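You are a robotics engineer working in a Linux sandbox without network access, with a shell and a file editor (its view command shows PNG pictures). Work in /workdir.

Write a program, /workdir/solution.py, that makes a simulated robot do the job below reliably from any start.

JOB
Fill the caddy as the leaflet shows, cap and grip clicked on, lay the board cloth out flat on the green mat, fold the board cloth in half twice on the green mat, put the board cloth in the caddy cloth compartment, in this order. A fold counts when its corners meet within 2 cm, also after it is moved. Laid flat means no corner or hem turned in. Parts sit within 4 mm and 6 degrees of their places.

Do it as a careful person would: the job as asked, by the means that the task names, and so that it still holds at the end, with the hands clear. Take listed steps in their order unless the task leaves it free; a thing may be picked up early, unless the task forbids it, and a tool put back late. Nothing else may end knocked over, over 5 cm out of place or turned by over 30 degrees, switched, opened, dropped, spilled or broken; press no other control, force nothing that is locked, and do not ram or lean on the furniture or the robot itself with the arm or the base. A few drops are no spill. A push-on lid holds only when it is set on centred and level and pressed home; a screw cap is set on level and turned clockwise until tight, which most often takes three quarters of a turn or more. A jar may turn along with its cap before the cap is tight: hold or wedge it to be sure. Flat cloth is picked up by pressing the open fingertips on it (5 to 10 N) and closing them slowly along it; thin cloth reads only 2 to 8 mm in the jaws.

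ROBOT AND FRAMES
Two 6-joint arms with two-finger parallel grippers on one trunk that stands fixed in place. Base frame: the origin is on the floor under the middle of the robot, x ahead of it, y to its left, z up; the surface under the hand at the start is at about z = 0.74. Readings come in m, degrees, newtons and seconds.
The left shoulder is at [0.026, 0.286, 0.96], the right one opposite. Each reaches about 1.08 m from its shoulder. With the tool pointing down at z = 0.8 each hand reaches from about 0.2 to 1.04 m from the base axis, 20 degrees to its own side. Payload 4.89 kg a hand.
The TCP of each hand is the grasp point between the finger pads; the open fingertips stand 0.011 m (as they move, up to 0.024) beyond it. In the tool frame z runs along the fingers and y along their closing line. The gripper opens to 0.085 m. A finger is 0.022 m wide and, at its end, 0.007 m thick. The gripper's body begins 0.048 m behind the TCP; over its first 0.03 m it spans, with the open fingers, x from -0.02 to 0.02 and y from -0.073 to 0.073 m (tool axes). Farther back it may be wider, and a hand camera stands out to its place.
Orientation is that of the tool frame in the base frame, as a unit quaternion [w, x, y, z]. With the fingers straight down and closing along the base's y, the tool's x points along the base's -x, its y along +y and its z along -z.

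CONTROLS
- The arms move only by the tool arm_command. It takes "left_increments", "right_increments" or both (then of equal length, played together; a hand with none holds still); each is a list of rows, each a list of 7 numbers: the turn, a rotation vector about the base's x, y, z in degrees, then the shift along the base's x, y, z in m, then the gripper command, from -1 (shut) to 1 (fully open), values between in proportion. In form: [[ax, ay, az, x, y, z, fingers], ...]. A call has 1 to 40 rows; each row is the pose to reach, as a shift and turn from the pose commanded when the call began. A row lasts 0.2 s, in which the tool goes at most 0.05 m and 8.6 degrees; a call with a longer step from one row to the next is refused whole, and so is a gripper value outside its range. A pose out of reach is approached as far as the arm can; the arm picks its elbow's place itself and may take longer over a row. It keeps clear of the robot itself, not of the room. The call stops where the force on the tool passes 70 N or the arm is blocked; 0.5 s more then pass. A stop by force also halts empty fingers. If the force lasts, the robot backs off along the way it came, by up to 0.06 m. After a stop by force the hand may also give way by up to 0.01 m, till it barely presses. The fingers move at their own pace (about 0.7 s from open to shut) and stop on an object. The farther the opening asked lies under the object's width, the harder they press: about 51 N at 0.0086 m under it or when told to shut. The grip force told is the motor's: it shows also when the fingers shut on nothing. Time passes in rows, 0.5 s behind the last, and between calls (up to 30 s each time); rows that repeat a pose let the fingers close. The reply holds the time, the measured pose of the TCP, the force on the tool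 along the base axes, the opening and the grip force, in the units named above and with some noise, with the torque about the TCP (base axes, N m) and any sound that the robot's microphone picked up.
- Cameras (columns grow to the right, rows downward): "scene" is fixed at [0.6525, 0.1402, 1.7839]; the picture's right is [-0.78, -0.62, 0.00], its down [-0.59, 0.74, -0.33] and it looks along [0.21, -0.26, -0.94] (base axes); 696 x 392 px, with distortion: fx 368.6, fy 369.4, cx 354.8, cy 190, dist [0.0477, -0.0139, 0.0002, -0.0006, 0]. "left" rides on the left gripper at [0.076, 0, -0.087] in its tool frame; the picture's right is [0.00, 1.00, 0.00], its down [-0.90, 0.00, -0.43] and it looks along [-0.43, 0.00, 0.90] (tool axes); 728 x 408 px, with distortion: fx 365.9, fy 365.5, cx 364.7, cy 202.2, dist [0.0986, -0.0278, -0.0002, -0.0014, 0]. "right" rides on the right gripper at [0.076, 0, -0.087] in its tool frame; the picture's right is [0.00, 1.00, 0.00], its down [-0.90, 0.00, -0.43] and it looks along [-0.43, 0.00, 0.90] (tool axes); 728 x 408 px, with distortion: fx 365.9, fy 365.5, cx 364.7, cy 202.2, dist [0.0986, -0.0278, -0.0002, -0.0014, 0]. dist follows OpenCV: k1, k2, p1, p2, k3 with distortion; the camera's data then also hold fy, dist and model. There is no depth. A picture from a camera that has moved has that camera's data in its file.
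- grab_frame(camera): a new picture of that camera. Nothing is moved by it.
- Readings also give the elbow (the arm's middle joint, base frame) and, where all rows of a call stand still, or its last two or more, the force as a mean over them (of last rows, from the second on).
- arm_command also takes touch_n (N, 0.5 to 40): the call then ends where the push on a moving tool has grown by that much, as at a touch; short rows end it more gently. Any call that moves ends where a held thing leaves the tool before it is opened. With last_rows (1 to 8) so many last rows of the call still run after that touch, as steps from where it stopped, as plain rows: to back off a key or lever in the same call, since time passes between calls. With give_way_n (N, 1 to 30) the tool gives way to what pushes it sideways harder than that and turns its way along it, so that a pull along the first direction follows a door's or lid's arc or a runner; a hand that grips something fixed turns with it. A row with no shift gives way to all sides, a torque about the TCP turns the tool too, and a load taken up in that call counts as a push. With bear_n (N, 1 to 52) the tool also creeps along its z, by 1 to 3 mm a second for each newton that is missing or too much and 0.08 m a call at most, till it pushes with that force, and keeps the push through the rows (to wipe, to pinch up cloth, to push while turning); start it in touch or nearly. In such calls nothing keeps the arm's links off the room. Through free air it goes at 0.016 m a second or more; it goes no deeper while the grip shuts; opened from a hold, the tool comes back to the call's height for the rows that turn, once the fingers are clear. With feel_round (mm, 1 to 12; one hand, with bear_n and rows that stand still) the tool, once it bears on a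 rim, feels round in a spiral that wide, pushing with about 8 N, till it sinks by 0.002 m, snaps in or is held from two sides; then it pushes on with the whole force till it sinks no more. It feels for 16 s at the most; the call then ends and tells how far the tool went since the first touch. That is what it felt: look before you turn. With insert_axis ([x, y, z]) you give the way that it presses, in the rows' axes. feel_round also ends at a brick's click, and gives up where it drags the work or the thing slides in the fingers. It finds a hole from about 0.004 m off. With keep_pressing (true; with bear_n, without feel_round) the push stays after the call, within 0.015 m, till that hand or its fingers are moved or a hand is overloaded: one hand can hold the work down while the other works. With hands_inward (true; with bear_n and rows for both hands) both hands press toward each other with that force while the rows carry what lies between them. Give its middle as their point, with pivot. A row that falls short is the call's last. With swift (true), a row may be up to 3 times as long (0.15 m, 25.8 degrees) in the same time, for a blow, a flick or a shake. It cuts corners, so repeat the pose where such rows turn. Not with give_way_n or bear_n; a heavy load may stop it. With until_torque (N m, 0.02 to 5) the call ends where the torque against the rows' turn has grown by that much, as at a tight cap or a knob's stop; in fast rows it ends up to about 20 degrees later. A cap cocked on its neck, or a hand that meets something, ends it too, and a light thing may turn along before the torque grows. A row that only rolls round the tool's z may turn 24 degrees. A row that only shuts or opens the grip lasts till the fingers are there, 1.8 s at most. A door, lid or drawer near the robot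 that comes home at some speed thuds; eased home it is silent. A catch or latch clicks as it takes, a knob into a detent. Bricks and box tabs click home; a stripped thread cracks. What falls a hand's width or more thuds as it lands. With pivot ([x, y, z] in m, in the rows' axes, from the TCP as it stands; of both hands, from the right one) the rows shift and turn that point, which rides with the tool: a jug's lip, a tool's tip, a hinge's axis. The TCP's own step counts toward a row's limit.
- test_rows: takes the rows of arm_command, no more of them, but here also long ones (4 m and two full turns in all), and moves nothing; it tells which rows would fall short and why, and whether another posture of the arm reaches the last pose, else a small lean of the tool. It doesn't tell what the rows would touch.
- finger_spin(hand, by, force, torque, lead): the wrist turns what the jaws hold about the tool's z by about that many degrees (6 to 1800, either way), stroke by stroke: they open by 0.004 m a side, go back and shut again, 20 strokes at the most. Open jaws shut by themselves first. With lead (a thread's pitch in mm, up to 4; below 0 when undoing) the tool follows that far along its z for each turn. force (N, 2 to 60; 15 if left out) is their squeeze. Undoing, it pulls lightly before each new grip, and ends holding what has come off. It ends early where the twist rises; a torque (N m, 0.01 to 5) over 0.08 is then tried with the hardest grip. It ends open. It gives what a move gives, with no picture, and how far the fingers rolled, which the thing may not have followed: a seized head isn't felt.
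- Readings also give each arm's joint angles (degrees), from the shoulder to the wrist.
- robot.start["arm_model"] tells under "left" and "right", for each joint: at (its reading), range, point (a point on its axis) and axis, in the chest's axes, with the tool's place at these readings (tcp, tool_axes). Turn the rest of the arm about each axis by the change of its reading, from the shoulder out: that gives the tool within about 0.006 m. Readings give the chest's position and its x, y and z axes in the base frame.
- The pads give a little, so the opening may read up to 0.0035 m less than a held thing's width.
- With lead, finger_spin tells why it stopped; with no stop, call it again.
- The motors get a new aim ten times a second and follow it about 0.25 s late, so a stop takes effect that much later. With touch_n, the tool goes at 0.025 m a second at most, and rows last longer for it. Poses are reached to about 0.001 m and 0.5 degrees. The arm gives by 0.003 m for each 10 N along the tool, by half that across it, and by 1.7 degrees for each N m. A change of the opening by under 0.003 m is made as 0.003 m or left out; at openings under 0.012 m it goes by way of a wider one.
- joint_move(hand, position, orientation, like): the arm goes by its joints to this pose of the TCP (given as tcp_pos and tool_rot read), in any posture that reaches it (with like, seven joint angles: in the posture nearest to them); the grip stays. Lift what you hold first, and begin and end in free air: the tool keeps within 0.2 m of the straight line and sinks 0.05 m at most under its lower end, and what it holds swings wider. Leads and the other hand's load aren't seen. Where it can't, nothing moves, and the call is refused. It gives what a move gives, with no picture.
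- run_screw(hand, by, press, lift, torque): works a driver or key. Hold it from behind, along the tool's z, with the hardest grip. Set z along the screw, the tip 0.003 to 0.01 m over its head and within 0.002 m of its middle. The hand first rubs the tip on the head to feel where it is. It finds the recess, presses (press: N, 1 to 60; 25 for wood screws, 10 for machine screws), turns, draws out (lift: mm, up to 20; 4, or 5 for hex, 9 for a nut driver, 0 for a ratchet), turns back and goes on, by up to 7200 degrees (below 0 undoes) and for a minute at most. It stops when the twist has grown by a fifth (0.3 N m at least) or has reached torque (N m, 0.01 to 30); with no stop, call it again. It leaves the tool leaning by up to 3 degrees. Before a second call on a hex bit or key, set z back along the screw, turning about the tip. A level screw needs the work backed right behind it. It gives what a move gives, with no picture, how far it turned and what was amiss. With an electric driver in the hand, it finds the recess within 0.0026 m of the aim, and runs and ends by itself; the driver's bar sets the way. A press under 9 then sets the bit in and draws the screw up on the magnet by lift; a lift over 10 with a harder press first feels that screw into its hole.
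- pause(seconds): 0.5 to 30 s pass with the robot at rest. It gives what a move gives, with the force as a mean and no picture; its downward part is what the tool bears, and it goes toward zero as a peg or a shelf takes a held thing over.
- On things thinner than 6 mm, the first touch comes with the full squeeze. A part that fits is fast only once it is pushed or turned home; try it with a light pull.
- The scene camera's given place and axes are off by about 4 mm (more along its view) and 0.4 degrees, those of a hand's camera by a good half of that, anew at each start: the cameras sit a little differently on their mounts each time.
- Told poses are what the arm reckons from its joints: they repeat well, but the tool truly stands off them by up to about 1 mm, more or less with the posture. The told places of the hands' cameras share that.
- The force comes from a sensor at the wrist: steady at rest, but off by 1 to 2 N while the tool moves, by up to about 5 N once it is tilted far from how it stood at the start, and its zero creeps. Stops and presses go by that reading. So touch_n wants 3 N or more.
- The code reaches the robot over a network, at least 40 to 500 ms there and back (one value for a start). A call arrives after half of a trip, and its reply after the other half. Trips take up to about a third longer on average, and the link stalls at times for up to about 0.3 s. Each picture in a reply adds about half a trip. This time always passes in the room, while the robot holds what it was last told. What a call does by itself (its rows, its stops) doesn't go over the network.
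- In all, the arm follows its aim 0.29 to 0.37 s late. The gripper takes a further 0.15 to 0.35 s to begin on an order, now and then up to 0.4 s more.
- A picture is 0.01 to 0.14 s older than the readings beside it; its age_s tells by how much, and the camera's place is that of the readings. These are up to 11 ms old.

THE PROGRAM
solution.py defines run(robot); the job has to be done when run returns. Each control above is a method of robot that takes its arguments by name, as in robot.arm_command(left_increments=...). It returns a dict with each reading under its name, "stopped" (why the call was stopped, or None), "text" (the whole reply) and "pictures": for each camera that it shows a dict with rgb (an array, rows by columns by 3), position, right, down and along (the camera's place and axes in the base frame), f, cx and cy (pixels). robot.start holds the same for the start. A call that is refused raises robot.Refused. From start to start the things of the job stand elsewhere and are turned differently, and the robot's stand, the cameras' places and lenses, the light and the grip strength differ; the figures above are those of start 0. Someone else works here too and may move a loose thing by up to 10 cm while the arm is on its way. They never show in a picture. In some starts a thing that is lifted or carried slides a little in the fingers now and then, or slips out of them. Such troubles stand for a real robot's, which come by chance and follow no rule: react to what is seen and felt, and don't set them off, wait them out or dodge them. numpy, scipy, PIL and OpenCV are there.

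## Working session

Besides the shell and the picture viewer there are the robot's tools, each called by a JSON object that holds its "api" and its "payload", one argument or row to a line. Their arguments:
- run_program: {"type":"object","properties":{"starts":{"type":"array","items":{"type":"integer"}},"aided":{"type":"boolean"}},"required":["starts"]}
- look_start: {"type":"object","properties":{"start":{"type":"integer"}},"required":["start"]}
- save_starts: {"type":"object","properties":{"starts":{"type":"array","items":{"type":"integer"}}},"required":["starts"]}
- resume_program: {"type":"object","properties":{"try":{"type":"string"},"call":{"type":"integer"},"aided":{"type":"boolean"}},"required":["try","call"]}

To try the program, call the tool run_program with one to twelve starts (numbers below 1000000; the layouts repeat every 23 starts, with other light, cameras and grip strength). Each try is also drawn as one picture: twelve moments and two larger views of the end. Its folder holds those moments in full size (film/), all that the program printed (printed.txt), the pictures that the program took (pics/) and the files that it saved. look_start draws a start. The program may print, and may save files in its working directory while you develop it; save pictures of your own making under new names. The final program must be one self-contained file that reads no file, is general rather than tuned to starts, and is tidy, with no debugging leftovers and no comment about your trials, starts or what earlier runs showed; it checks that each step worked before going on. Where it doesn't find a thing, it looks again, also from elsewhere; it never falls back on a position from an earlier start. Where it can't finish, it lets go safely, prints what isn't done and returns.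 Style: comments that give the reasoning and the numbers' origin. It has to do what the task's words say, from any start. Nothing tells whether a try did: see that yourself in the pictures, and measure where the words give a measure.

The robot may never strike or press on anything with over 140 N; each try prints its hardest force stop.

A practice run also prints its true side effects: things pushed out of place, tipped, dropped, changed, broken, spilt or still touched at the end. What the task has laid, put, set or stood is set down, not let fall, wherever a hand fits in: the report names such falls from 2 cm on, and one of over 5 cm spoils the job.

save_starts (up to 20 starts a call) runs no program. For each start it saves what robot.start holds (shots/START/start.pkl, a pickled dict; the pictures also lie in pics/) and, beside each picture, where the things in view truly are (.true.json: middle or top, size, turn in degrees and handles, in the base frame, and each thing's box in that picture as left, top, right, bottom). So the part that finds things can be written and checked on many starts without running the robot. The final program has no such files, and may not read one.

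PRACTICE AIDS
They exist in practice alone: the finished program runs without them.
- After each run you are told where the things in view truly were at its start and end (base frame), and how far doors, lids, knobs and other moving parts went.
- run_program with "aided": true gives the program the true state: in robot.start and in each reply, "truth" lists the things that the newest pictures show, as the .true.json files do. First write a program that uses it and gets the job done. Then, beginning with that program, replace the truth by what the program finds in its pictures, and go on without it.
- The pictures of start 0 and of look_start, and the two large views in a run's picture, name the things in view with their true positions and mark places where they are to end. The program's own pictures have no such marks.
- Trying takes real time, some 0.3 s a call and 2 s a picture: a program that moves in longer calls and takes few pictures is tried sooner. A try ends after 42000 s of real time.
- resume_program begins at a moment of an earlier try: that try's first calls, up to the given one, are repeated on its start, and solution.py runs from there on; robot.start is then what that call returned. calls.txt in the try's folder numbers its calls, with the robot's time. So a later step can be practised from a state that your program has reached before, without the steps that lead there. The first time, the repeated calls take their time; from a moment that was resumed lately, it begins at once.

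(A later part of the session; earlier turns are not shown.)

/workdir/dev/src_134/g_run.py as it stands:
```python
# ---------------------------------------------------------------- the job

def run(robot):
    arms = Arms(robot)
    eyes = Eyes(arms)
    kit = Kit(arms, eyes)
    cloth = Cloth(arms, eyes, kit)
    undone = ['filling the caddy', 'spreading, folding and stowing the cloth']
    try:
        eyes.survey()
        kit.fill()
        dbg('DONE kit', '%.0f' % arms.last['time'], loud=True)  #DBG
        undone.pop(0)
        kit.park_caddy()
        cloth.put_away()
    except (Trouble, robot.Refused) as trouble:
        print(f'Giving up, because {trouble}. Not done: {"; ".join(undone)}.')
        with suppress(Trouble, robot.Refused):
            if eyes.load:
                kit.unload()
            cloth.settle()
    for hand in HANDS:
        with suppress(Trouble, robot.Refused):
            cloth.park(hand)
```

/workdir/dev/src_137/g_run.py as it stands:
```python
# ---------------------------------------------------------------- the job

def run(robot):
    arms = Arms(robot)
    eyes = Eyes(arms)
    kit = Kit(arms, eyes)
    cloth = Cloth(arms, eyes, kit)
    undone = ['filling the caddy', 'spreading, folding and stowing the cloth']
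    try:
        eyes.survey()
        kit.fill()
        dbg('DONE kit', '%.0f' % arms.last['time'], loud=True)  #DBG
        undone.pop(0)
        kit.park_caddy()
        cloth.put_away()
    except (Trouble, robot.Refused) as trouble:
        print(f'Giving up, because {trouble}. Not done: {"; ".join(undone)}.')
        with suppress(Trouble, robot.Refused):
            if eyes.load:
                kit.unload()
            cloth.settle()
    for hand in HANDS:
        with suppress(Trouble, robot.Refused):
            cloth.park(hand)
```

View /workdir/dev/a.png

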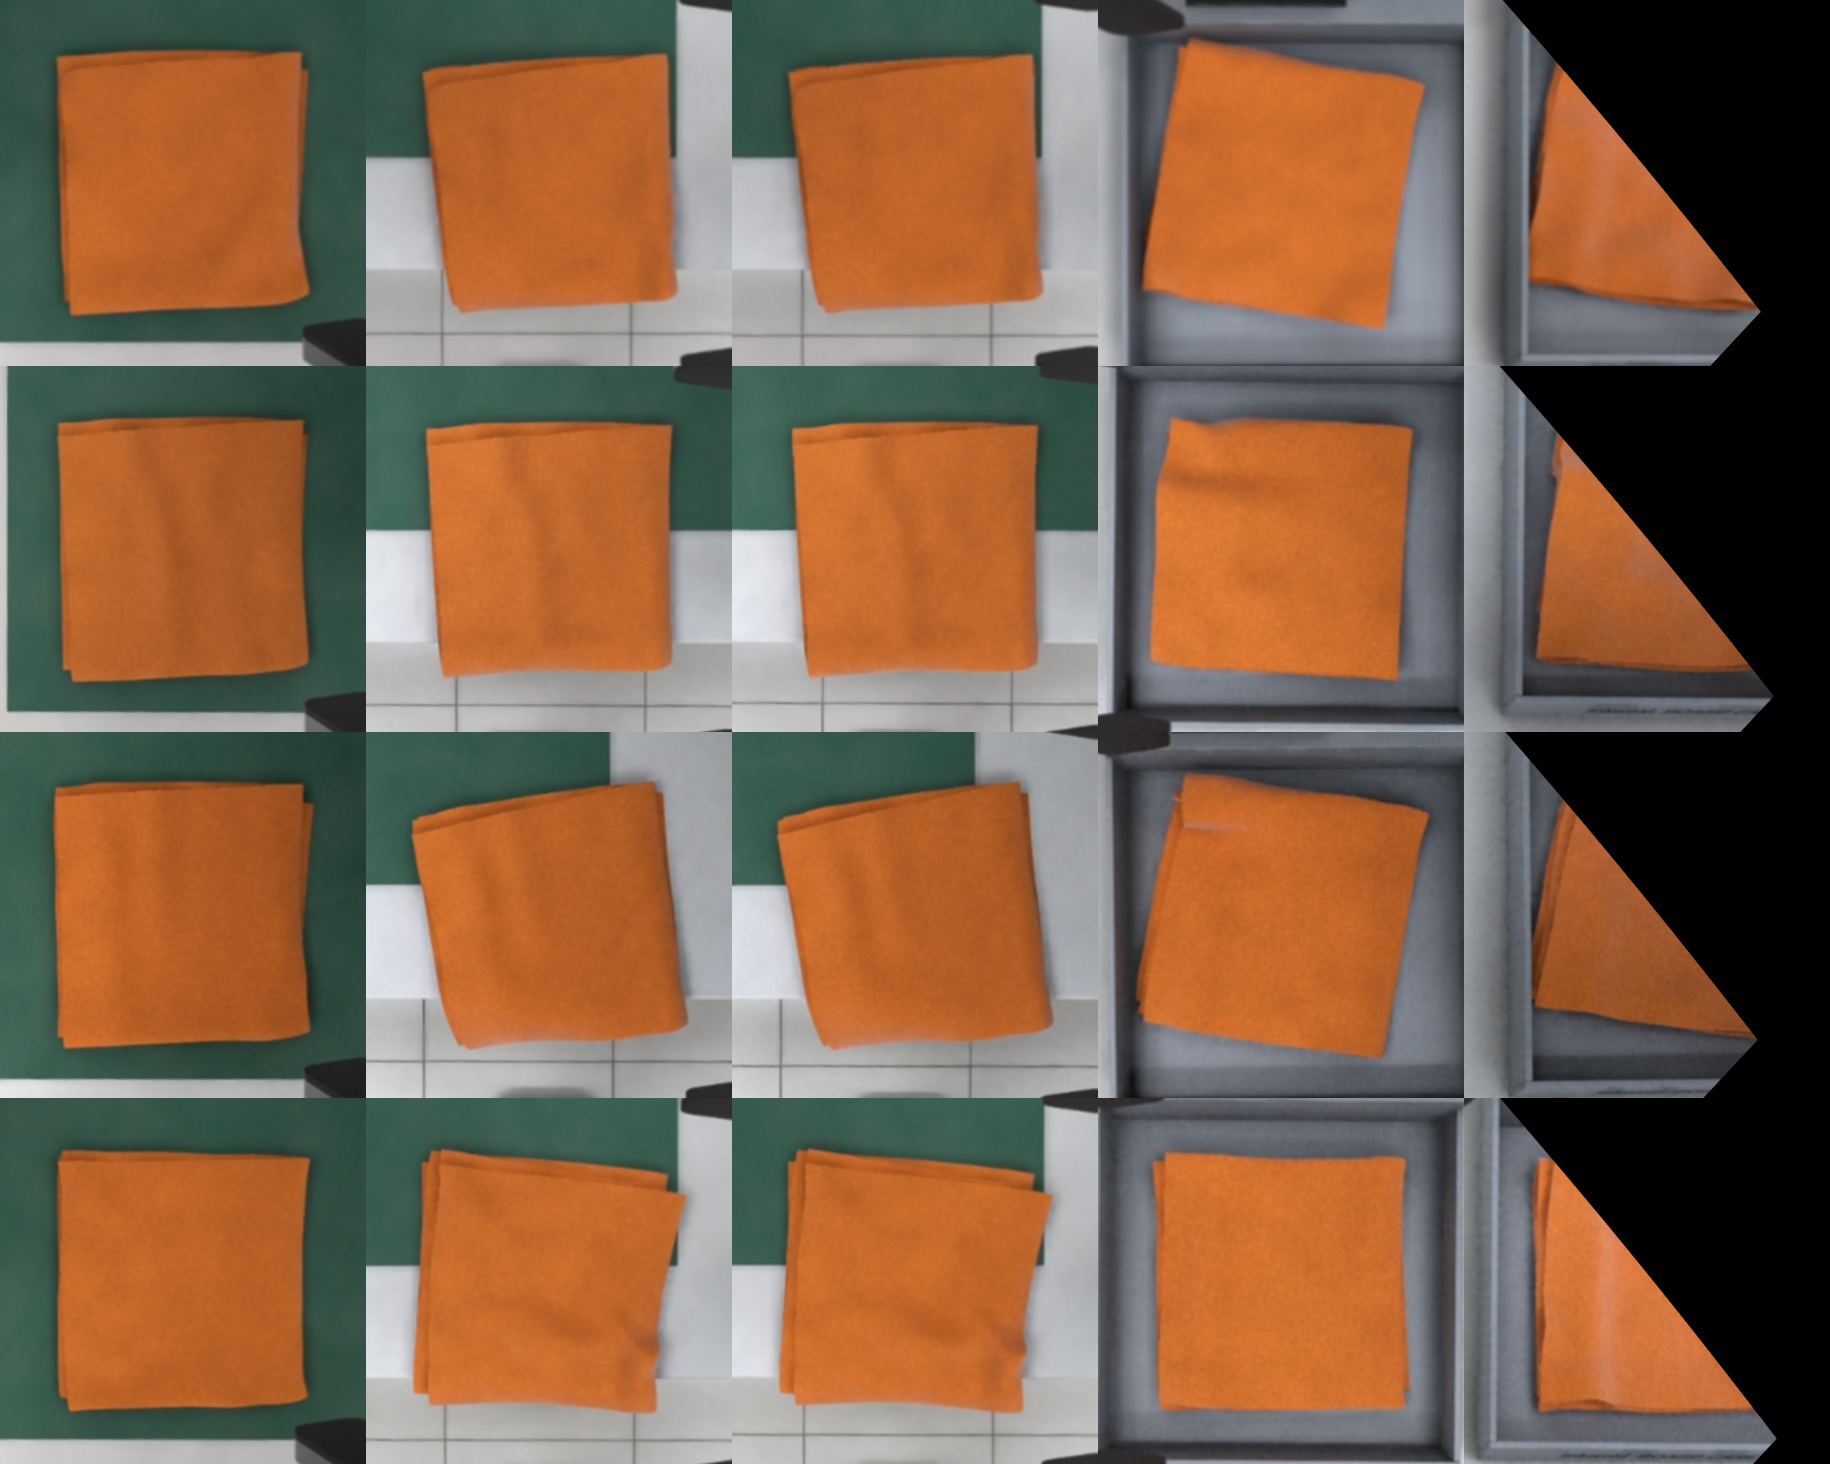

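View /workdir/dev/b.png

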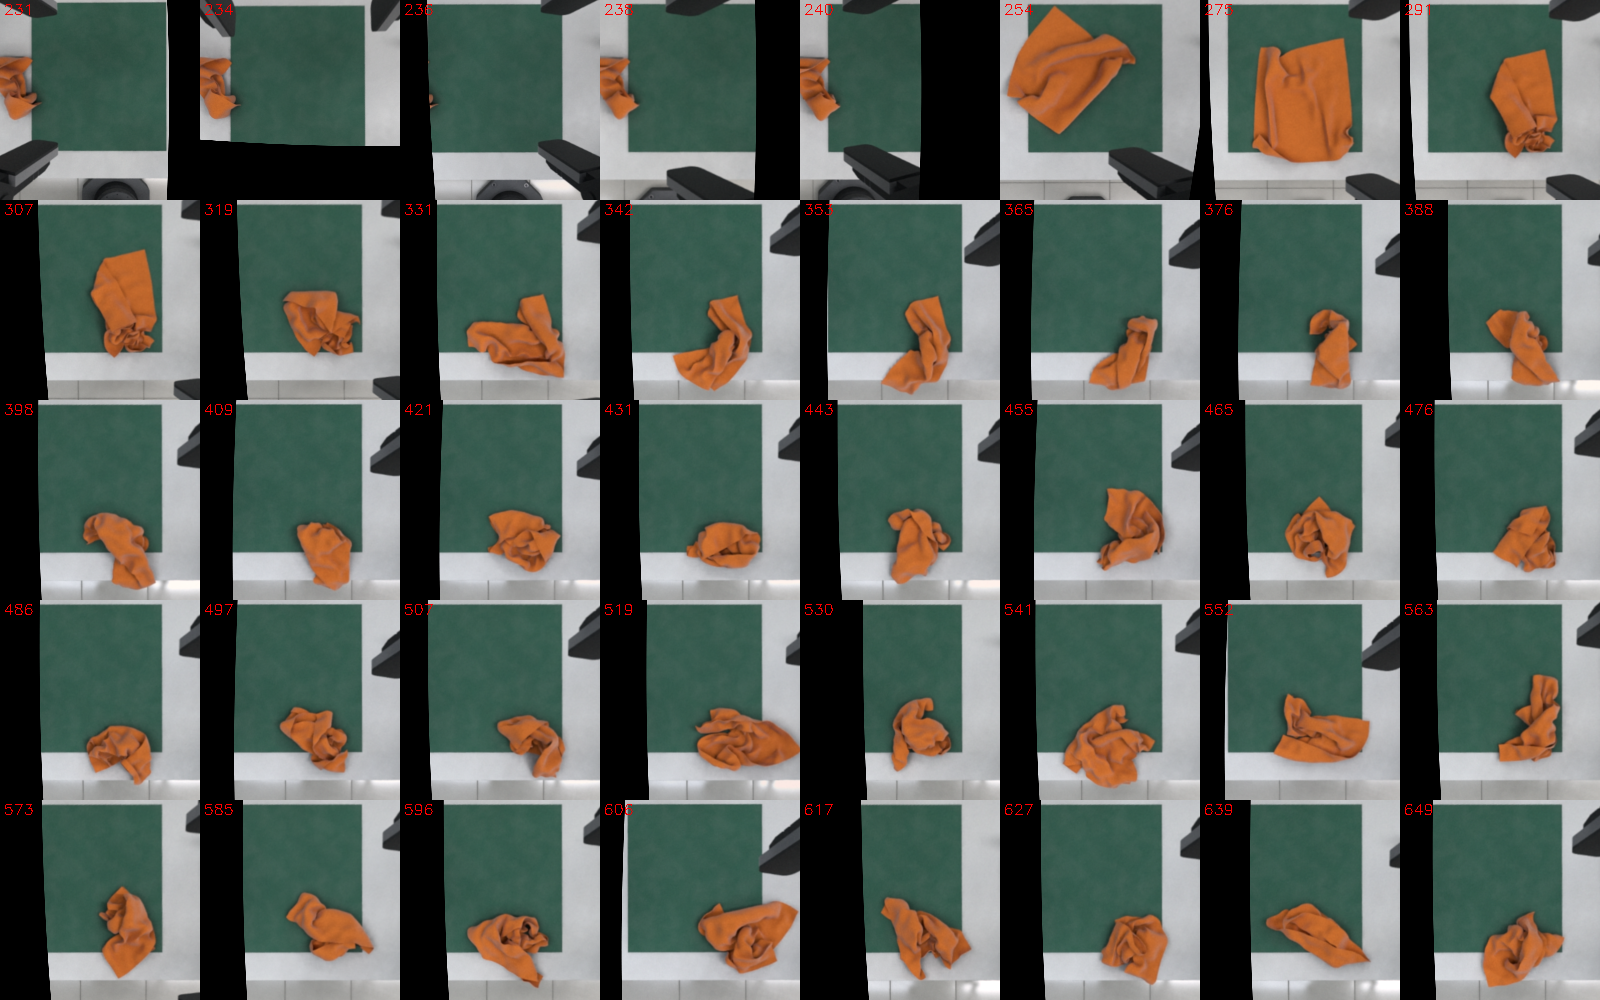

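```bash
cd /workdir; ls; wc -l src/*; grep -n "^def \|^class \|    def " src/f_cloth.py src/g_run.py
```

```text
__pycache__
dev
pics
runs
shots
solution.py
src
start0
   296 src/a_base.py
   161 src/b_things.py
   343 src/c_eyes.py
   246 src/c_see.py
   631 src/d_kit.py
   166 src/e_shape.py
   729 src/f_cloth.py
    24 src/g_run.py
    11 src/t_all.py
    13 src/t_cloth.py
     7 src/t_drag.py
    19 src/t_draw.py
    23 src/t_drop.py
    24 src/t_drop2.py
    27 src/t_edge.py
    15 src/t_f.py
    33 src/t_flip.py
    13 src/t_k.py
    13 src/t_k0.py
     8 src/t_kit.py
    27 src/t_lab.py
    38 src/t_lib.py
    11 src/t_res.py
    24 src/t_survey.py
    46 src/t_truth.py
     7 src/t_x.py
    25 src/t_y.py
    18 src/z_dbg.py
  2998 total
src/f_cloth.py:9:def tips(xyz, R, gap=0.):
src/f_cloth.py:14:def hovering(xy, R, gap, distance=0.14):
src/f_cloth.py:19:class Pair:
src/f_cloth.py:22:    def __init__(self, hands):
src/f_cloth.py:26:    def abreast(cls, width, spin, lean):
src/f_cloth.py:30:    def poses(self, x, y, z, tilt=0., spin=0.):
src/f_cloth.py:40:    def ways(self, stops):
src/f_cloth.py:45:class Cloth:
src/f_cloth.py:46:    def __init__(self, arms, eyes, kit):
src/f_cloth.py:54:    def y(self):
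src/f_cloth.py:59:    def park(self, hand):
src/f_cloth.py:64:    def calibrate(self):
src/f_cloth.py:72:    def view(self, target, distance):
src/f_cloth.py:79:    def whereabouts(self):
src/f_cloth.py:87:    def look(self, target, distance, z=MAT_Z + 0.001):
src/f_cloth.py:105:    def truth(self, tag, camera=None):  #DBG
src/f_cloth.py:113:    def audit(self, picture, plan, z):  #DBG
src/f_cloth.py:123:    def fingertips(self, hand):
src/f_cloth.py:126:    def orientation(self, hand, places, spins, leans, gap):
src/f_cloth.py:138:    def touch(self, spots, gap, over=0.016, distance=0.14):
src/f_cloth.py:151:    def pressing(self, force):
src/f_cloth.py:154:    def holding(self, hand):
src/f_cloth.py:158:    def pinch(self, hands, thickness=0.0045):
src/f_cloth.py:168:    def carry(self, ways, **options):
src/f_cloth.py:178:    def let_go(self, gap, back):
src/f_cloth.py:185:    def along_fingers(self):
src/f_cloth.py:188:    def rise(self, *hands):
src/f_cloth.py:192:    def settle(self):
src/f_cloth.py:209:    def corner_grip(self, hand, corner, depth):
src/f_cloth.py:215:    def take_corner(self, corners):
src/f_cloth.py:236:    def open_out(self):
src/f_cloth.py:242:        def outward(corner):
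src/f_cloth.py:245:        def promise(corner):
src/f_cloth.py:261:    def trail(self, hand):
src/f_cloth.py:277:    def shake_out(self):
src/f_cloth.py:285:    def end_grips(self):
src/f_cloth.py:294:    def hem_grip(self, hand, stretch, inward):
src/f_cloth.py:307:    def hem_grips(self):
src/f_cloth.py:321:    def stretch(self):
src/f_cloth.py:325:        def pull():
src/f_cloth.py:337:    def hang_and_lay(self, grips):
src/f_cloth.py:362:    def draw_onto_mat(self, force):
src/f_cloth.py:385:    def iron(self, corner):
src/f_cloth.py:397:    def on_mat(self):
src/f_cloth.py:400:    def spread(self):
src/f_cloth.py:443:    def lay(self, pair, y, length, end, spin):
src/f_cloth.py:457:    def fold_once(self):
src/f_cloth.py:476:    def bare_lower_hem(self, hem, out, R):
src/f_cloth.py:491:    def pinch_hems(self, hem, out):
src/f_cloth.py:514:    def fold_again(self):
src/f_cloth.py:543:    def inspect(self, target, floor, way):
src/f_cloth.py:568:    def neaten(self, target):
src/f_cloth.py:587:    def spine(self, pair):
src/f_cloth.py:593:    def pull_off_mat(self):
src/f_cloth.py:616:    def slide_out(self):
src/f_cloth.py:635:    def pull_to_edge(self):
src/f_cloth.py:647:    def take_spine(self, pair):
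src/f_cloth.py:652:        def ways(*stops):
src/f_cloth.py:673:    def stow(self):
src/f_cloth.py:705:    def put_away(self):
src/g_run.py:3:def run(robot):
```

```bash
cd /workdir; cat src/g_run.py; cat dev/un.py; cat dev/un2.py
```

```text
# ---------------------------------------------------------------- the job

def run(robot):
    arms = Arms(robot)
    eyes = Eyes(arms)
    kit = Kit(arms, eyes)
    cloth = Cloth(arms, eyes, kit)
    undone = ['filling the caddy', 'spreading, folding and stowing the cloth']
    try:
        eyes.survey()
        kit.fill()
        dbg('DONE kit', '%.0f' % arms.last['time'], loud=True)  #DBG
        undone.pop(0)
        kit.park_caddy()
        cloth.put_away()
    except (Trouble, robot.Refused) as trouble:
        print(f'Giving up, because {trouble}. Not done: {"; ".join(undone)}.')
        with suppress(Trouble, robot.Refused):
            if eyes.load:
                kit.unload()
            cloth.settle()
    for hand in HANDS:
        with suppress(Trouble, robot.Refused):
            cloth.park(hand)
import sys,glob,json,re,cv2,numpy as np,importlib.util
spec=importlib.util.spec_from_file_location('S','/workdir/dev/final_130.py'); S=importlib.util.module_from_spec(spec); spec.loader.exec_module(S)
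def pics(d):
    out=[]
    for f in sorted(glob.glob('/workdir/runs/%s/pics/*.json'%d),key=lambda f:int(f.split('/')[-1].split('_')[0])):
        j=json.load(open(f)); j={k:np.array(v) if isinstance(v,list) else v for k,v in j.items()}
        n,cam=f.split('/')[-1][:-5].split('_'); j.update(n=int(n),cam=cam,file=f[:-4]+'png'); out.append(j)
    return out
def load(j,mount=None):
    j=dict(j,rgb=cv2.imread(j['file'])[:,:,::-1]); hand=None
    if j['cam']!='scene':
        A=np.stack([j['right'],j['down'],j['along']],1); T=np.stack([[0,1,0],S.unit([-0.9,0,-0.43]),S.unit([-0.43,0,0.9])],1)
        R=A@T.T; hand=(j['position']-R@S.CAMERA,R,0.085)
    return S.Picture(j,np.zeros(6) if mount is None else mount,hand)
def aim(j):
    A=np.stack([j['right'],j['down'],j['along']],1); T=np.stack([[0,1,0],S.unit([-0.9,0,-0.43]),S.unit([-0.43,0,0.9])],1)
    d=A@T.T@np.array([-np.sin(np.radians(20)),0,np.cos(np.radians(20))]); t=(0.74-j['position'][2])/d[2]
    return j['position']+t*d,t
def outline(j,mount=None,z=0.743):
    p=load(j,mount); t,_=aim(j); plan=S.Plan(t[:2]-0.3,t[:2]+0.3,0.001)
    m=cv2.morphologyEx(np.uint8(plan.votes([p],'orange',z)>0.5),cv2.MORPH_CLOSE,plan.disc(0.002))
    return S.Outline(plan,m) if m.sum()>4000 else None
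def left_mount(P):
    js=[j for j in P if j['cam']=='left' and abs(aim(j)[1]-0.422)<0.006][:3]; mount=np.zeros(6); ps=[load(j,mount) for j in js]
    t=aim(js[0])[0]; mat=S.fit(S.Thing('mat',S.at(t,S.MAT_Z)),ps,S.STANDING,reaches=(12,8,5,3,2.5),calibrate=True); return mount,mat,js[-1]['n']
def top(j,mount=None,r=0.22,cell=0.002,z=0.743,c=None):
    p=load(j,mount); t=aim(j)[0] if c is None else np.array(c); plan=S.Plan(t[:2]-r,t[:2]+r-cell/2,cell)
    return np.clip(p.sample(plan.where(p,z))[::-1,::-1,::-1]*190,0,255).astype(np.uint8).copy()
if __name__=='__main__':
  for d in sys.argv[1:]:
    P=pics(d); mount,mat,n0=left_mount(P); print('\n==',d,mount.round(4),mat.p.round(3),end='')
    for j in P:
        if j['n']<=n0 or j['cam']=='scene': continue
        t,dist=aim(j)
        if dist<0.2: print('.',end=''); continue
        if abs(j['right'][0])<0.9: print('v',end=''); continue
        o=outline(j,mount if j['cam']=='left' else None)
        if o is None: print(' -',end=''); continue
        if abs(dist-0.45)<0.006: print('\n%d:'%j['n'],end='')
        s=(1000*o.sides).round().astype(int); m=(1000*o.missing).round().astype(int)
        if abs(dist-0.42)<0.006: print(' F1(%d,%d,%d,%d m%d,%d)'%(*s,*m[2:]),end='')
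        elif dist<0.37: print(' I%d'%(100*o.middle[0])+('c' if o.middle[1]<-0.2 else ''),end='')
        elif (abs(o.sides-0.293)<0.009).all(): print(' [m%d,%d,%d,%d d%.0f]'%(*m,1000*o.dent),end='')
        else: print(' %d'%(o.area*1000),end='')
import sys,pickle; sys.path.insert(0,'/workdir/dev')
from un import *
def right_mount(P):
    js=[j for j in P if j['cam']=='right' and j['n']>0][:9]; mount=np.zeros(6); ps=[load(j,mount) for j in js]
    plan=S.Plan([0.585,-0.8],[1.22,0.35],0.003)
    for g in S.caddy_guesses(ps[:6],plan):
        mount[:]=0; c=S.fit(g,ps[:6],S.STANDING,reaches=(10,8,6,5),calibrate=True)
        if c.match>=0.6: S.fit(c,ps,S.STANDING,reaches=(8,5,3,2.5,2.5),calibrate=True); return mount
    return mount*0
def inspections(d):
    P=pics(d); M={'left':left_mount(P)[0],'right':right_mount(P)}; n0=left_mount(P)[2]
    for a,b,c in zip(P,P[1:],P[2:]):
        if a['n']>n0 and a['cam']==b['cam']==c['cam']!='scene' and abs(a['right'][0])>0.9 and all(0.55<abs(j['right'][0])<0.85 and abs(aim(j)[1]-0.3)<0.01 for j in (b,c)):
            m=M[a['cam']]; way=-1 if aim(a)[0][1]<-0.2 else 1; floor=0.744 if way<0 else 0.742
            seen=outline(a,m,floor+0.004); mirror=np.array([way,1,1])
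            corner=S.at(seen.quad[S.FAR_LEFT if way>0 else S.NEAR_LEFT],0.74); near,z=(corner*mirror)[:2],floor+0.002
            A,B=(load(j,m).mirrored(mirror) for j in (b,c)); t,o=S.top_corner([A,B],near,z),S.outermost(B,near,z)
            yield dict(d=d,js=(a,b,c),mount=m,way=way,tag='STOWED' if way<0 else 'FOLD2' if seen.middle[0]>0.7 else 'edge',seen=seen,corner=corner,top=t,outer=o,
                       t=1000*S.norm(o-t).max(),off=1000*(t-o.max(0)),g=1000*S.gape(B,o[1]),spans=1000*np.array(seen.spans(way)))
if __name__=='__main__':
    out=[]
    for d in sorted(glob.glob('/workdir/runs/%s_start*'%sys.argv[1])):
        d=d.split('/')[-1]; print(d[-3:],end=': ')
        try: R=list(inspections(d))
        except Exception as e: print(e); continue
        for r in R:
            r['apart']=max(r['t'],r['g'],2*(r['spans'].max()-149.3)); out.append(r)
            print('%s %.0f(t%.0f[%.0f,%.0f,%.0f] g%.0f %.0f,%.0f)'%(r['tag'][0],r['apart'],r['t'],*r['off'],r['g'],*r['spans']),end=' ')
        print()
    pickle.dump([{k:v for k,v in r.items() if k!='seen'} for r in out],open('/workdir/dev/un%s.pkl'%sys.argv[1],'wb'))
```

```bash
cd /workdir; sed -n 1,400p src/f_cloth.py
```

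```text
# ---------------------------------------------------------------- spreading, folding, stowing

BITE = 0.04     # the opening with which the cloth is pinched
NEAT = 0.0165   # a fold's corners have to meet within 0.02, and are measured to about 0.003
PATIENCE = 10000    # seconds after which no further attempt is begun
PATIENCE = CAP or PATIENCE  #DBG


def tips(xyz, R, gap=0.):
    """The pose that has the middle between the fingertips at this point."""
    return np.array(xyz, float) - tip(gap) * R[:, 2], R


def hovering(xy, R, gap, distance=0.14):
    """From where the fingers come down on a spot: along their own axis, which keeps the two arms apart."""
    return tips(at(xy, MAT_Z) - distance * R[:, 2], R, gap)


class Pair:
    """The hands as one body: for each, its fingertips' place from their middle and its orientation."""

    def __init__(self, hands):
        self.hands = hands

    @classmethod
    def abreast(cls, width, spin, lean):
        return cls({hand: (np.array([0, -SIDE[hand] * width / 2, 0]), tool(SIDE[hand] * spin, lean))
                    for hand in HANDS})

    def poses(self, x, y, z, tilt=0., spin=0.):
        """The hands' poses, with the fingers tilted forward by at least that, and more for reach."""
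        for more in range(0, 40, 2):
            swing = ry(-tilt - more) @ rz(spin)
            poses = {hand: tips([x, y, z] + swing @ place, swing @ R) for hand, (place, R) in self.hands.items()}
            if all(posture(hand, *pose)[0] < MAX_STRETCH for hand, pose in poses.items()):
                break
        if more: dbg('   more tilt', x, y, z, tilt, more)  #DBG
        return poses

    def ways(self, stops):
        poses = [self.poses(*stop) for stop in stops]
        return {hand: [pose[hand] for pose in poses] for hand in self.hands}


class Cloth:
    def __init__(self, arms, eyes, kit):
        self.arms, self.eyes, self.kit = arms, eyes, kit
        self.seen = None    # its latest outline
        self.tried = []     # where corners were pinched
        self.leeway = 0.    # how much less neat a fold may be than in the first attempts
        self.zero = 0.      # what the force sensors read just before the fingers touched down

    @property
    def y(self):
        return self.eyes.mat.p[1]

    # ---- looking

    def park(self, hand):
        if norm(self.arms.pos(hand) - PARK[hand][0]) > 0.01:
            self.arms.gap[hand] = OPEN
            self.arms.travel(hand, PARK[hand])

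    def calibrate(self):
        """Three views of the mat's edges tell how the left camera sits on its mount."""
        self.park(RIGHT)
        self.eyes.find_mat()
        pictures = self.eyes.around(LEFT, self.eyes.mat.p, 0.42, (90, 0, -90))
        self.eyes.mat = fit(self.eyes.mat, pictures, STANDING, reaches=(12, 8, 5, 3, 2.5), calibrate=True)
        dbg('mat', self.eyes.mat.p, self.eyes.mat.yaw, self.eyes.mat.match, self.eyes.mounts[LEFT])  #DBG

    def view(self, target, distance):
        """The hand that is nearer to the target, and its picture from above; the other keeps out of the way."""
        hand, other = (LEFT, RIGHT) if target[1] > min(self.y - 0.12, -0.07) else (RIGHT, LEFT)
        self.park(other)
        self.arms.gap[hand] = OPEN
        return hand, self.eyes.look(hand, at(target, TABLE), SIDE[hand] * 90, distance)

    def whereabouts(self):
        plan = Plan([TABLE_EDGE - 0.05, self.y - 0.7], [1.15, self.y + 0.8], 0.004)
        for y in (0.2, -0.1, -0.4, 0.5):
            _, picture = self.view([0.8, self.y + y], 0.52)
            for patch in plan.patches(plan.votes([picture], 'orange', MAT_Z) > 0.5, 0.004, 0.01):
                return patch.mean(0)
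        raise Trouble('the cloth is nowhere to be seen')

    def look(self, target, distance, z=MAT_Z + 0.001):
        """Get the cloth's whole outline. Returns the hand that saw it."""
        for _ in range(5):
            hand, picture = self.view(target, distance)
            plan = Plan(np.subtract(target[:2], 0.3), np.add(target[:2], 0.3), 0.001)
            mask = plan.votes([picture], 'orange', z) > 0.5
            mask = cv2.morphologyEx(np.uint8(mask), cv2.MORPH_CLOSE, plan.disc(0.002))
            if mask.sum() * plan.cell ** 2 < 0.004:
                target = self.whereabouts()
                continue
            self.seen = Outline(plan, mask)
            self.audit(picture, plan, z)  #DBG
            shown = cv2.erode(picture.sample(plan.where(picture, z), picture.free), plan.disc(0.003), borderValue=0)
            if plan.read(shown, self.seen.xy).all():
                return hand
            target, distance = self.seen.middle, min(distance + 0.06, 0.58)
        raise Trouble('the cloth cannot be seen as a whole')

    def truth(self, tag, camera=None):  #DBG
        if camera and self.arms.robot.start.get('truth'): self.arms.picture(camera)  #DBG
        for t in self.arms.truth or ():  #DBG
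            if t['name'] == 'board cloth':  #DBG
                C = np.array(t['own_corners']); self.C = C; d = sorted(norm(a - b) for i, a in enumerate(C) for b in C[:i])  #DBG
                dbg('TRUE', tag, '%.0f' % self.arms.last['time'], C.round(3).tolist(), 'open', t['lies_open'], 'top', t['top_z'], 'pairs', (np.array(d) * 1000).round().astype(int).tolist())  #DBG
                return d  #DBG

    def audit(self, picture, plan, z):  #DBG
        o = self.seen; self.C = np.zeros((0, 3)); self.truth('look')  #DBG
        dbg('  seen area %.4f' % o.area, 'quad', o.quad.round(3).tolist(), 'sides', (o.sides * 1000).round().astype(int), 'missing', (o.missing * 1000).round().astype(int))  #DBG
        im = np.clip(picture.sample(plan.where(picture, z))[::-1, ::-1, ::-1] * 190, 0, 255).astype(np.uint8).copy()  #DBG
        px = lambda q: (int(len(im[0]) - 1 - (q[1] - plan.low[1]) / plan.cell), int(len(im) - 1 - (q[0] - plan.low[0]) / plan.cell))  #DBG
        for k, q in enumerate(self.C): cv2.circle(im, px(q), 5, (255, 0, 0), -1)  #DBG
        cv2.imwrite('t%03d.png' % _N[0], im)  #DBG

    # ---- the hands' moves

    def fingertips(self, hand):
        return self.arms.pos(hand) + tip(0) * self.arms.rot(hand)[:, 2]

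    def orientation(self, hand, places, spins, leans, gap):
        """The orientation nearest to the first spin and lean in which the hand gets to all the places."""
        options = [(abs(spin - spins[0]) + 0.7 * abs(lean - leans[0]), tool(spin, lean))
                   for spin in spins for lean in leans]
        obstacles = self.eyes.obstacles()
        for _, R in sorted(options, key=lambda option: option[0]):
            p = np.array([pose[0] for xy in places for pose in (tips(at(xy, TABLE), R, gap), hovering(xy, R, gap))])
            Rs = np.tile(R, (len(p), 1, 1))
            if in_reach(hand, p, Rs).all() and clearance(hand, p, Rs, gap, obstacles).min() > 0.006:
                return R
        return None

    def touch(self, spots, gap, over=0.016, distance=0.14):
        """Set the fingertips down on these spots: for each hand a place and an orientation."""
        arms = self.arms
        if any(R is None for _, R in spots.values()):
            raise Spoilt
        arms.gap.update({hand: gap for hand in spots})
        if not arms.go({hand: [hovering(xy, R, gap, distance), tips(at(xy, MAT_Z + over), R, gap)]
                        for hand, (xy, R) in spots.items()}, hold=3):
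            raise Spoilt
        self.zero = float(np.clip(max(arms.force(hand)[2] for hand in spots), -2, 3))
        for hand, (xy, R) in spots.items():
            arms.move(hand, tips(at(xy, TABLE - 0.005), R, gap), touch_n=4)

    def pressing(self, force):
        return dict(bear_n=force + self.zero, insert_axis=DOWN)

    def holding(self, hand):
        """The jaws read 0 when they are empty, 0.002 on a single ridge of cloth and 0.008 on a wad."""
        return 0.001 < self.arms.opening(hand) < 0.012

    def pinch(self, hands, thickness=0.0045):
        """Close slowly while pressing on the cloth, which rises in a ridge between the fingers."""
        for rows, force in ((5, 8), (3, 4)):    # weak jaws stick on the mat until the push is eased
            self.arms.grip({hand: 0 for hand in hands}, rows=rows, hold=2, **self.pressing(force))
            dbg('  pinched', [(h, self.fingertips(h).round(4).tolist(), self.arms.opening(h)) for h in hands])  #DBG
            if max(map(self.arms.opening, hands)) < thickness:
                break
        if not all(map(self.holding, hands)):
            raise Spoilt

    def carry(self, ways, **options):
        arms = self.arms
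        done = arms.go(ways, **options)
        for _ in range(3):      # a wad that gives in the jaws stops the move too
            if 'left the tool' in (arms.last['stopped'] or '') and all(map(self.holding, ways)):
                done = arms.send(arms.rest)
        if not done or not all(map(self.holding, ways)):
            dbg('LOST', [self.arms.opening(h) for h in ways], self.arms.last['stopped'])  #DBG
            raise Spoilt

    def let_go(self, gap, back):
        """Open, draw the fingers out of the cloth that way, and rise."""
        arms = self.arms
        arms.grip({hand: gap for hand in back}, rows=2)
        arms.go({hand: [(arms.pos(hand) + back[hand], None), (arms.pos(hand) + back[hand] + 0.1 * UP, None)]
                 for hand in back}, step=0.025)

    def along_fingers(self):
        return {hand: -0.04 * self.arms.rot(hand)[:, 2] for hand in HANDS}

    def rise(self, *hands):
        arms = self.arms
        arms.go({hand: [(arms.pos(hand) + by, None) for by in ([0, 0, 0.04], [-0.02, 0, 0.13])] for hand in hands})

    def settle(self):
        """After a mishap: lay on the table whatever the hands still hold, and let go."""
        arms = self.arms
        held = [hand for hand in HANDS if self.holding(hand)]
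        keeper = [hand for hand in held if self.fingertips(hand)[2] > 0.765][:1]
        for hand in HANDS:
            if hand not in keeper and norm(arms.pos(hand) - PARK[hand][0]) > 0.01:
                self.let_go(0.03, {hand: 0.01 * UP})
                self.park(hand)
        try:
            for hand in keeper:
                self.trail(hand)
        except Spoilt:      # that hand lost it too
            self.let_go(0.03, {hand: 0.01 * UP for hand in keeper})

    # ---- spreading

    def corner_grip(self, hand, corner, depth):
        """Leaning back a little, the fingers press with their inner edge, where the corner is wide enough."""
        xy = corner.xy + depth * corner.into
        R = self.orientation(hand, [xy], [bearing(corner.into)], (-4, -10, -16, -22, 6, 14, 22), BITE)
        return None if R is None or xy[0] < TABLE_EDGE + 0.03 else (xy, R)

    def take_corner(self, corners):
        """Pinch the first of these corners that is in reach and was not just tried. Returns it and the hand."""
        corners = sorted(corners, key=lambda corner: any(norm(corner.xy - xy) < 0.02 for xy in self.tried[-2:]))
        for corner, hand in itertools.product([*corners, *self.seen.spots()], HANDS):
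            grips = [self.corner_grip(hand, corner, depth) for depth in (0.022, 0.035)]
            if None not in grips:
                break
        else:
            raise Trouble('the cloth is out of reach')
        self.tried.append(corner.xy)
        self.park(RIGHT if hand == LEFT else LEFT)
        for xy, R in grips:
            self.touch({hand: (xy, R)}, BITE, over=0.06)
            try:
                self.pinch([hand])
                self.carry({hand: tips(at(xy, TABLE + 0.04), R)}, step=0.015, hold=1)
                return corner, hand
            except Spoilt:
                self.let_go(BITE, {hand: 0.01 * UP})
        raise Spoilt

    def open_out(self):
        """Draw a corner at one side away from the heap's long axis: its pleats open like a fan."""
        seen = self.seen
        middle, along = rectangle(seen.xy)
        home = np.array([0.78, self.y])

        def outward(corner):
            return heading(along + 90) * np.sign((corner.xy - middle) @ heading(along + 90))

        def promise(corner):
            return ((corner.xy - middle + 0.3 * (home - middle)) @ outward(corner)
                    - 0.3 * abs((corner.xy - middle) @ heading(along)) - 0.0012 * max(corner.angle - 105, 0))

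        corner, hand = self.take_corner(sorted(seen.corners(), key=promise, reverse=True))
        start = corner.xy
        end = np.clip(start + 0.24 * unit(outward(corner) + 9 * (home - start)), home - [0.1, 0.1], home + [0.1, 0.3])
        dbg('OPEN OUT', hand, start, end)  #DBG
        spins = bearing(start - end) + np.array([0, 30, -30, 60, -60, 90, -90, 135, -135, 180])
        R = self.orientation(hand, [end], spins, (0, 10, -10, 20, -20, 30), 0)
        if R is None:
            raise Spoilt
        self.carry({hand: [tips(at(end, TABLE + 0.03), R), tips(at(end, MAT_Z + 0.008), R)]}, step=0.025)
        self.let_go(0.05, {hand: 0.02 * UP})
        return (seen.middle + end) / 2

    def trail(self, hand):
        """Let it hang at full length (its diagonal is 0.41), and lay it down in a line.

        What touches down first hung lowest, so that end of the line is a true corner. The left hand
        lays it aslant, with that end where it reaches best.
        """
        arms = self.arms
        start, end = ([0.88, 0.38], [0.67, 0.02]) if hand == LEFT else ([0.88, self.y], [0.66, self.y + 0.05])
        alone = Pair({hand: (np.zeros(3), tool())})
        p = arms.pos(hand)
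        above = at(p + 0.05 * unit(BASE[hand] - p), max(p[2], 0.98))    # the reach is shorter up there
        self.carry({hand: [(above, None), alone.poses(*start, 1.18, 35)[hand]]}, step=0.03, hold=5)
        self.carry(alone.ways([(*start, 1.14, 35), (*end, 0.765, 10)]), step=0.025)
        self.let_go(0.05, {hand: 0.02 * UP})
        return np.add(start, end) / 2

    def shake_out(self):
        """Hang it from an outlying corner; from a true one, that leaves it with nothing but pleats."""
        middle = self.seen.xy.mean(0)
        _, hand = self.take_corner(sorted(self.seen.corners(), key=lambda corner: (
            -norm(corner.xy - middle) - 0.5 * (corner.xy - middle) @ heading(60))))
        dbg('SHAKE OUT', hand)  #DBG
        return self.trail(hand)

    def end_grips(self):
        """Grips on two opposite corners: only those can lie so far apart."""
        pairs = [(a, b) for a, b in itertools.permutations(self.seen.corners(), 2)
                 if norm(a.xy - b.xy) > 0.355 and a.xy[1] - b.xy[1] > 0.15]
        for ends in sorted(pairs, key=lambda ends: -norm(ends[0].xy - ends[1].xy)):
            grips = {hand: self.corner_grip(hand, corner, 0.028) for hand, corner in zip(HANDS, ends)}
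            if None not in grips.values():
                return grips

    def hem_grip(self, hand, stretch, inward):
        """A grip near the start of this stretch of border that raises a ridge along it."""
        for k in range(18, 80, 4):
            along = unit(stretch[k + 40] - stretch[k - 8])
            across = inward * np.array([-along[1], along[0]])
            xy = stretch[k] + (0.008 + BITE / 2) * across
            # Both fingers have to be on the cloth with their whole width.
            edges = [xy + side * (BITE / 2 + 0.002) * across - FINGER * along for side in (-1, 1)]
            if min(map(self.seen.depth, edges)) > 0.004:
                R = self.orientation(hand, [xy], bearing(along) + np.array([0, 12, -12, 24, -24]),
                                     (12, 6, 18, 0, 24, -6, -12, -18), BITE)
                return None if R is None else (xy, R)

    def hem_grips(self):
        """Grips on both ends of a hem, if one is to be seen that the hands reach."""
        if self.seen.area < 0.031:
            return None     # a heap's border is all folds
        # What hung free in the last lay is now on the far side.
        hems = [hem for hem in self.seen.hems() if hem[0] < 3.5 and hem[1][:, 0].min() > TABLE_EDGE + 0.04]
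        for _, stretch in sorted(hems, key=lambda hem: hem[0] - 6 * hem[1][:, 0].mean()):
            ends = sorted([(stretch, 1), (stretch[::-1], -1)], key=lambda end: -end[0][0, 1])
            grips = {hand: self.hem_grip(hand, *end) for hand, end in zip(HANDS, ends)}
            dbg('hem %.1f' % _, [e[0][0].round(3).tolist() for e in ends], [g is not None for g in grips.values()])  #DBG
            # One behind the other, the hands would be in each other's way.
            if None not in grips.values() and grips[LEFT][0][1] - grips[RIGHT][0][1] > 0.07:
                return grips

    def stretch(self):
        """Draw the hands apart until the held edge is taut; returns a width that is just slack."""
        arms = self.arms

        def pull():
            return (arms.force(RIGHT)[1] - arms.force(LEFT)[1]) / 2

        slack = pull()
        for _ in range(30):
            width = self.fingertips(LEFT)[1] - self.fingertips(RIGHT)[1]
            if pull() - slack > 3.5 or width > 0.38:
                break
            self.carry({hand: (arms.pos(hand) - [0, SIDE[hand] * 0.004, 0], None) for hand in HANDS}, hold=2)
        dbg('  stretched', width, pull() - slack, [arms.opening(h) for h in HANDS])  #DBG
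        return width - 0.006

    def hang_and_lay(self, grips):
        """Lift the cloth with both hands, stretch it, and lay it toward the robot.

        Dragged on, it unrolls what is tucked under at its far end. A held hem is let go beyond
        the table's edge, where it falls open.
        """
        arms = self.arms
        self.touch(grips, BITE, over=0.035)
        self.pinch(HANDS)
        width = norm(self.fingertips(LEFT) - self.fingertips(RIGHT))
        self.carry({hand: (arms.pos(hand) + 0.06 * UP, None) for hand in HANDS}, step=0.015, hold=1)
        self.carry(Pair.abreast(width - 0.015, 90, 15).poses(0.8, max(self.y, 0.06), 1.07, 15), step=0.03, hold=3)
        width = self.stretch()
        pair, y = Pair.abreast(width, 90, 15), max(self.y, width / 2 - 0.11)    # the right hand keeps off the caddy
        self.truth('hanging', 'scene')  #DBG
        self.carry(pair.ways([(0.98, y, 1.05, 45)]), step=0.03, hold=3, ease=True)
        self.carry(pair.ways([(0.93, y, 0.98, 45), (0.82, y, 0.86, 45), (0.67, y, 0.775, 40)]), step=0.025, hold=1)
        # Only a sheet that lies open, or did so before, has weight enough on the table to stay there.
        plan = Plan([0.7, y - 0.25], [1.05, y + 0.25], 0.003)
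        area = plan.votes([self.eyes.snap('scene')], 'orange', MAT_Z).sum() * plan.cell ** 2
        dbg('  lying %.4f' % area)  #DBG
        if area > 0.055 or (self.seen.area > 0.062 and 0.22 < width < 0.28):
            self.carry(pair.ways([(TABLE_EDGE - 0.04, y, 0.75, 45)]), step=0.025, hold=1)
        self.let_go(0.03, self.along_fingers())

    def draw_onto_mat(self, force):
        """Press lightly on its far corners, and draw it along until the near hem is on the mat.

        Leaning fingers press with their rear edge, which takes the cloth along; flat tips slide on it.
        Then they glide on over the corners' tips, which may have curled up.
        """
        arms, seen, spots, shifts = self.arms, self.seen, {}, {}
        depth, width = 0.011, 0.02
        for hand, corner in ((LEFT, FAR_LEFT), (RIGHT, FAR_RIGHT)):
            start = seen.inside(corner, depth, width)
            end = np.array([0.964 - depth, self.y - SIDE[hand] * (seen.sides[2] / 2 + 0.001 - width)])
            R = self.orientation(hand, [start, end + [FINGER + depth - 0.004, 0]],
                                 SIDE[hand] * np.array([15, 0]), range(30, 46, 3), 0)
            spots[hand], shifts[hand] = (start + [FINGER, 0], R), at(end - start, 0)
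        self.touch(spots, 0)
        arms.go({hand: [(arms.pos(hand) + share * shifts[hand], None) for share in (0, 0, 1)] for hand in HANDS},
                step=0.008, hold=2, **self.pressing(force))
        self.truth('drawn', 'scene')  #DBG
        arms.go({hand: [(arms.pos(hand) + [out * (depth - 0.006), -SIDE[hand] * out * (width - 0.006), up], None)
                        for out, up in ((0, 0.0045), (0, 0.0045), (1, 0.0045), (1, 0))]
                 for hand in HANDS}, step=0.006, hold=2)
        self.rise(*HANDS)

    def iron(self, corner):
        """Flatten a kinked corner: drawn inward, a tip that is bent down unrolls; then it is pressed."""
        arms, quad = self.arms, self.seen.quad
        hand, other = (LEFT, RIGHT) if corner in (NEAR_LEFT, FAR_LEFT) else (RIGHT, LEFT)
        out = unit(quad[corner] - quad.mean(0))
        xy = quad[corner] - 0.024 * out + [FINGER, 0]
        self.park(other)
        self.touch({hand: (xy, self.orientation(hand, [xy + 0.015 * out], [0], range(30, 46, 3), 0))}, 0, over=0.025)
        stops = [(-0.008, 0), (-0.008, 0.004), (-0.008, 0.004), (0.006, 0.004), (0.006, 0), (0.006, 0), (0.013, 0)]
        arms.move(hand, *[(arms.pos(hand) + at(by * out, up), None) for by, up in stops], step=0.004, hold=2)
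        self.rise(hand)

    def on_mat(self):
        return self.eyes.on_mat(np.c_[self.seen.quad, np.full(4, MAT_Z)], 0).all()

    def spread(self):
```

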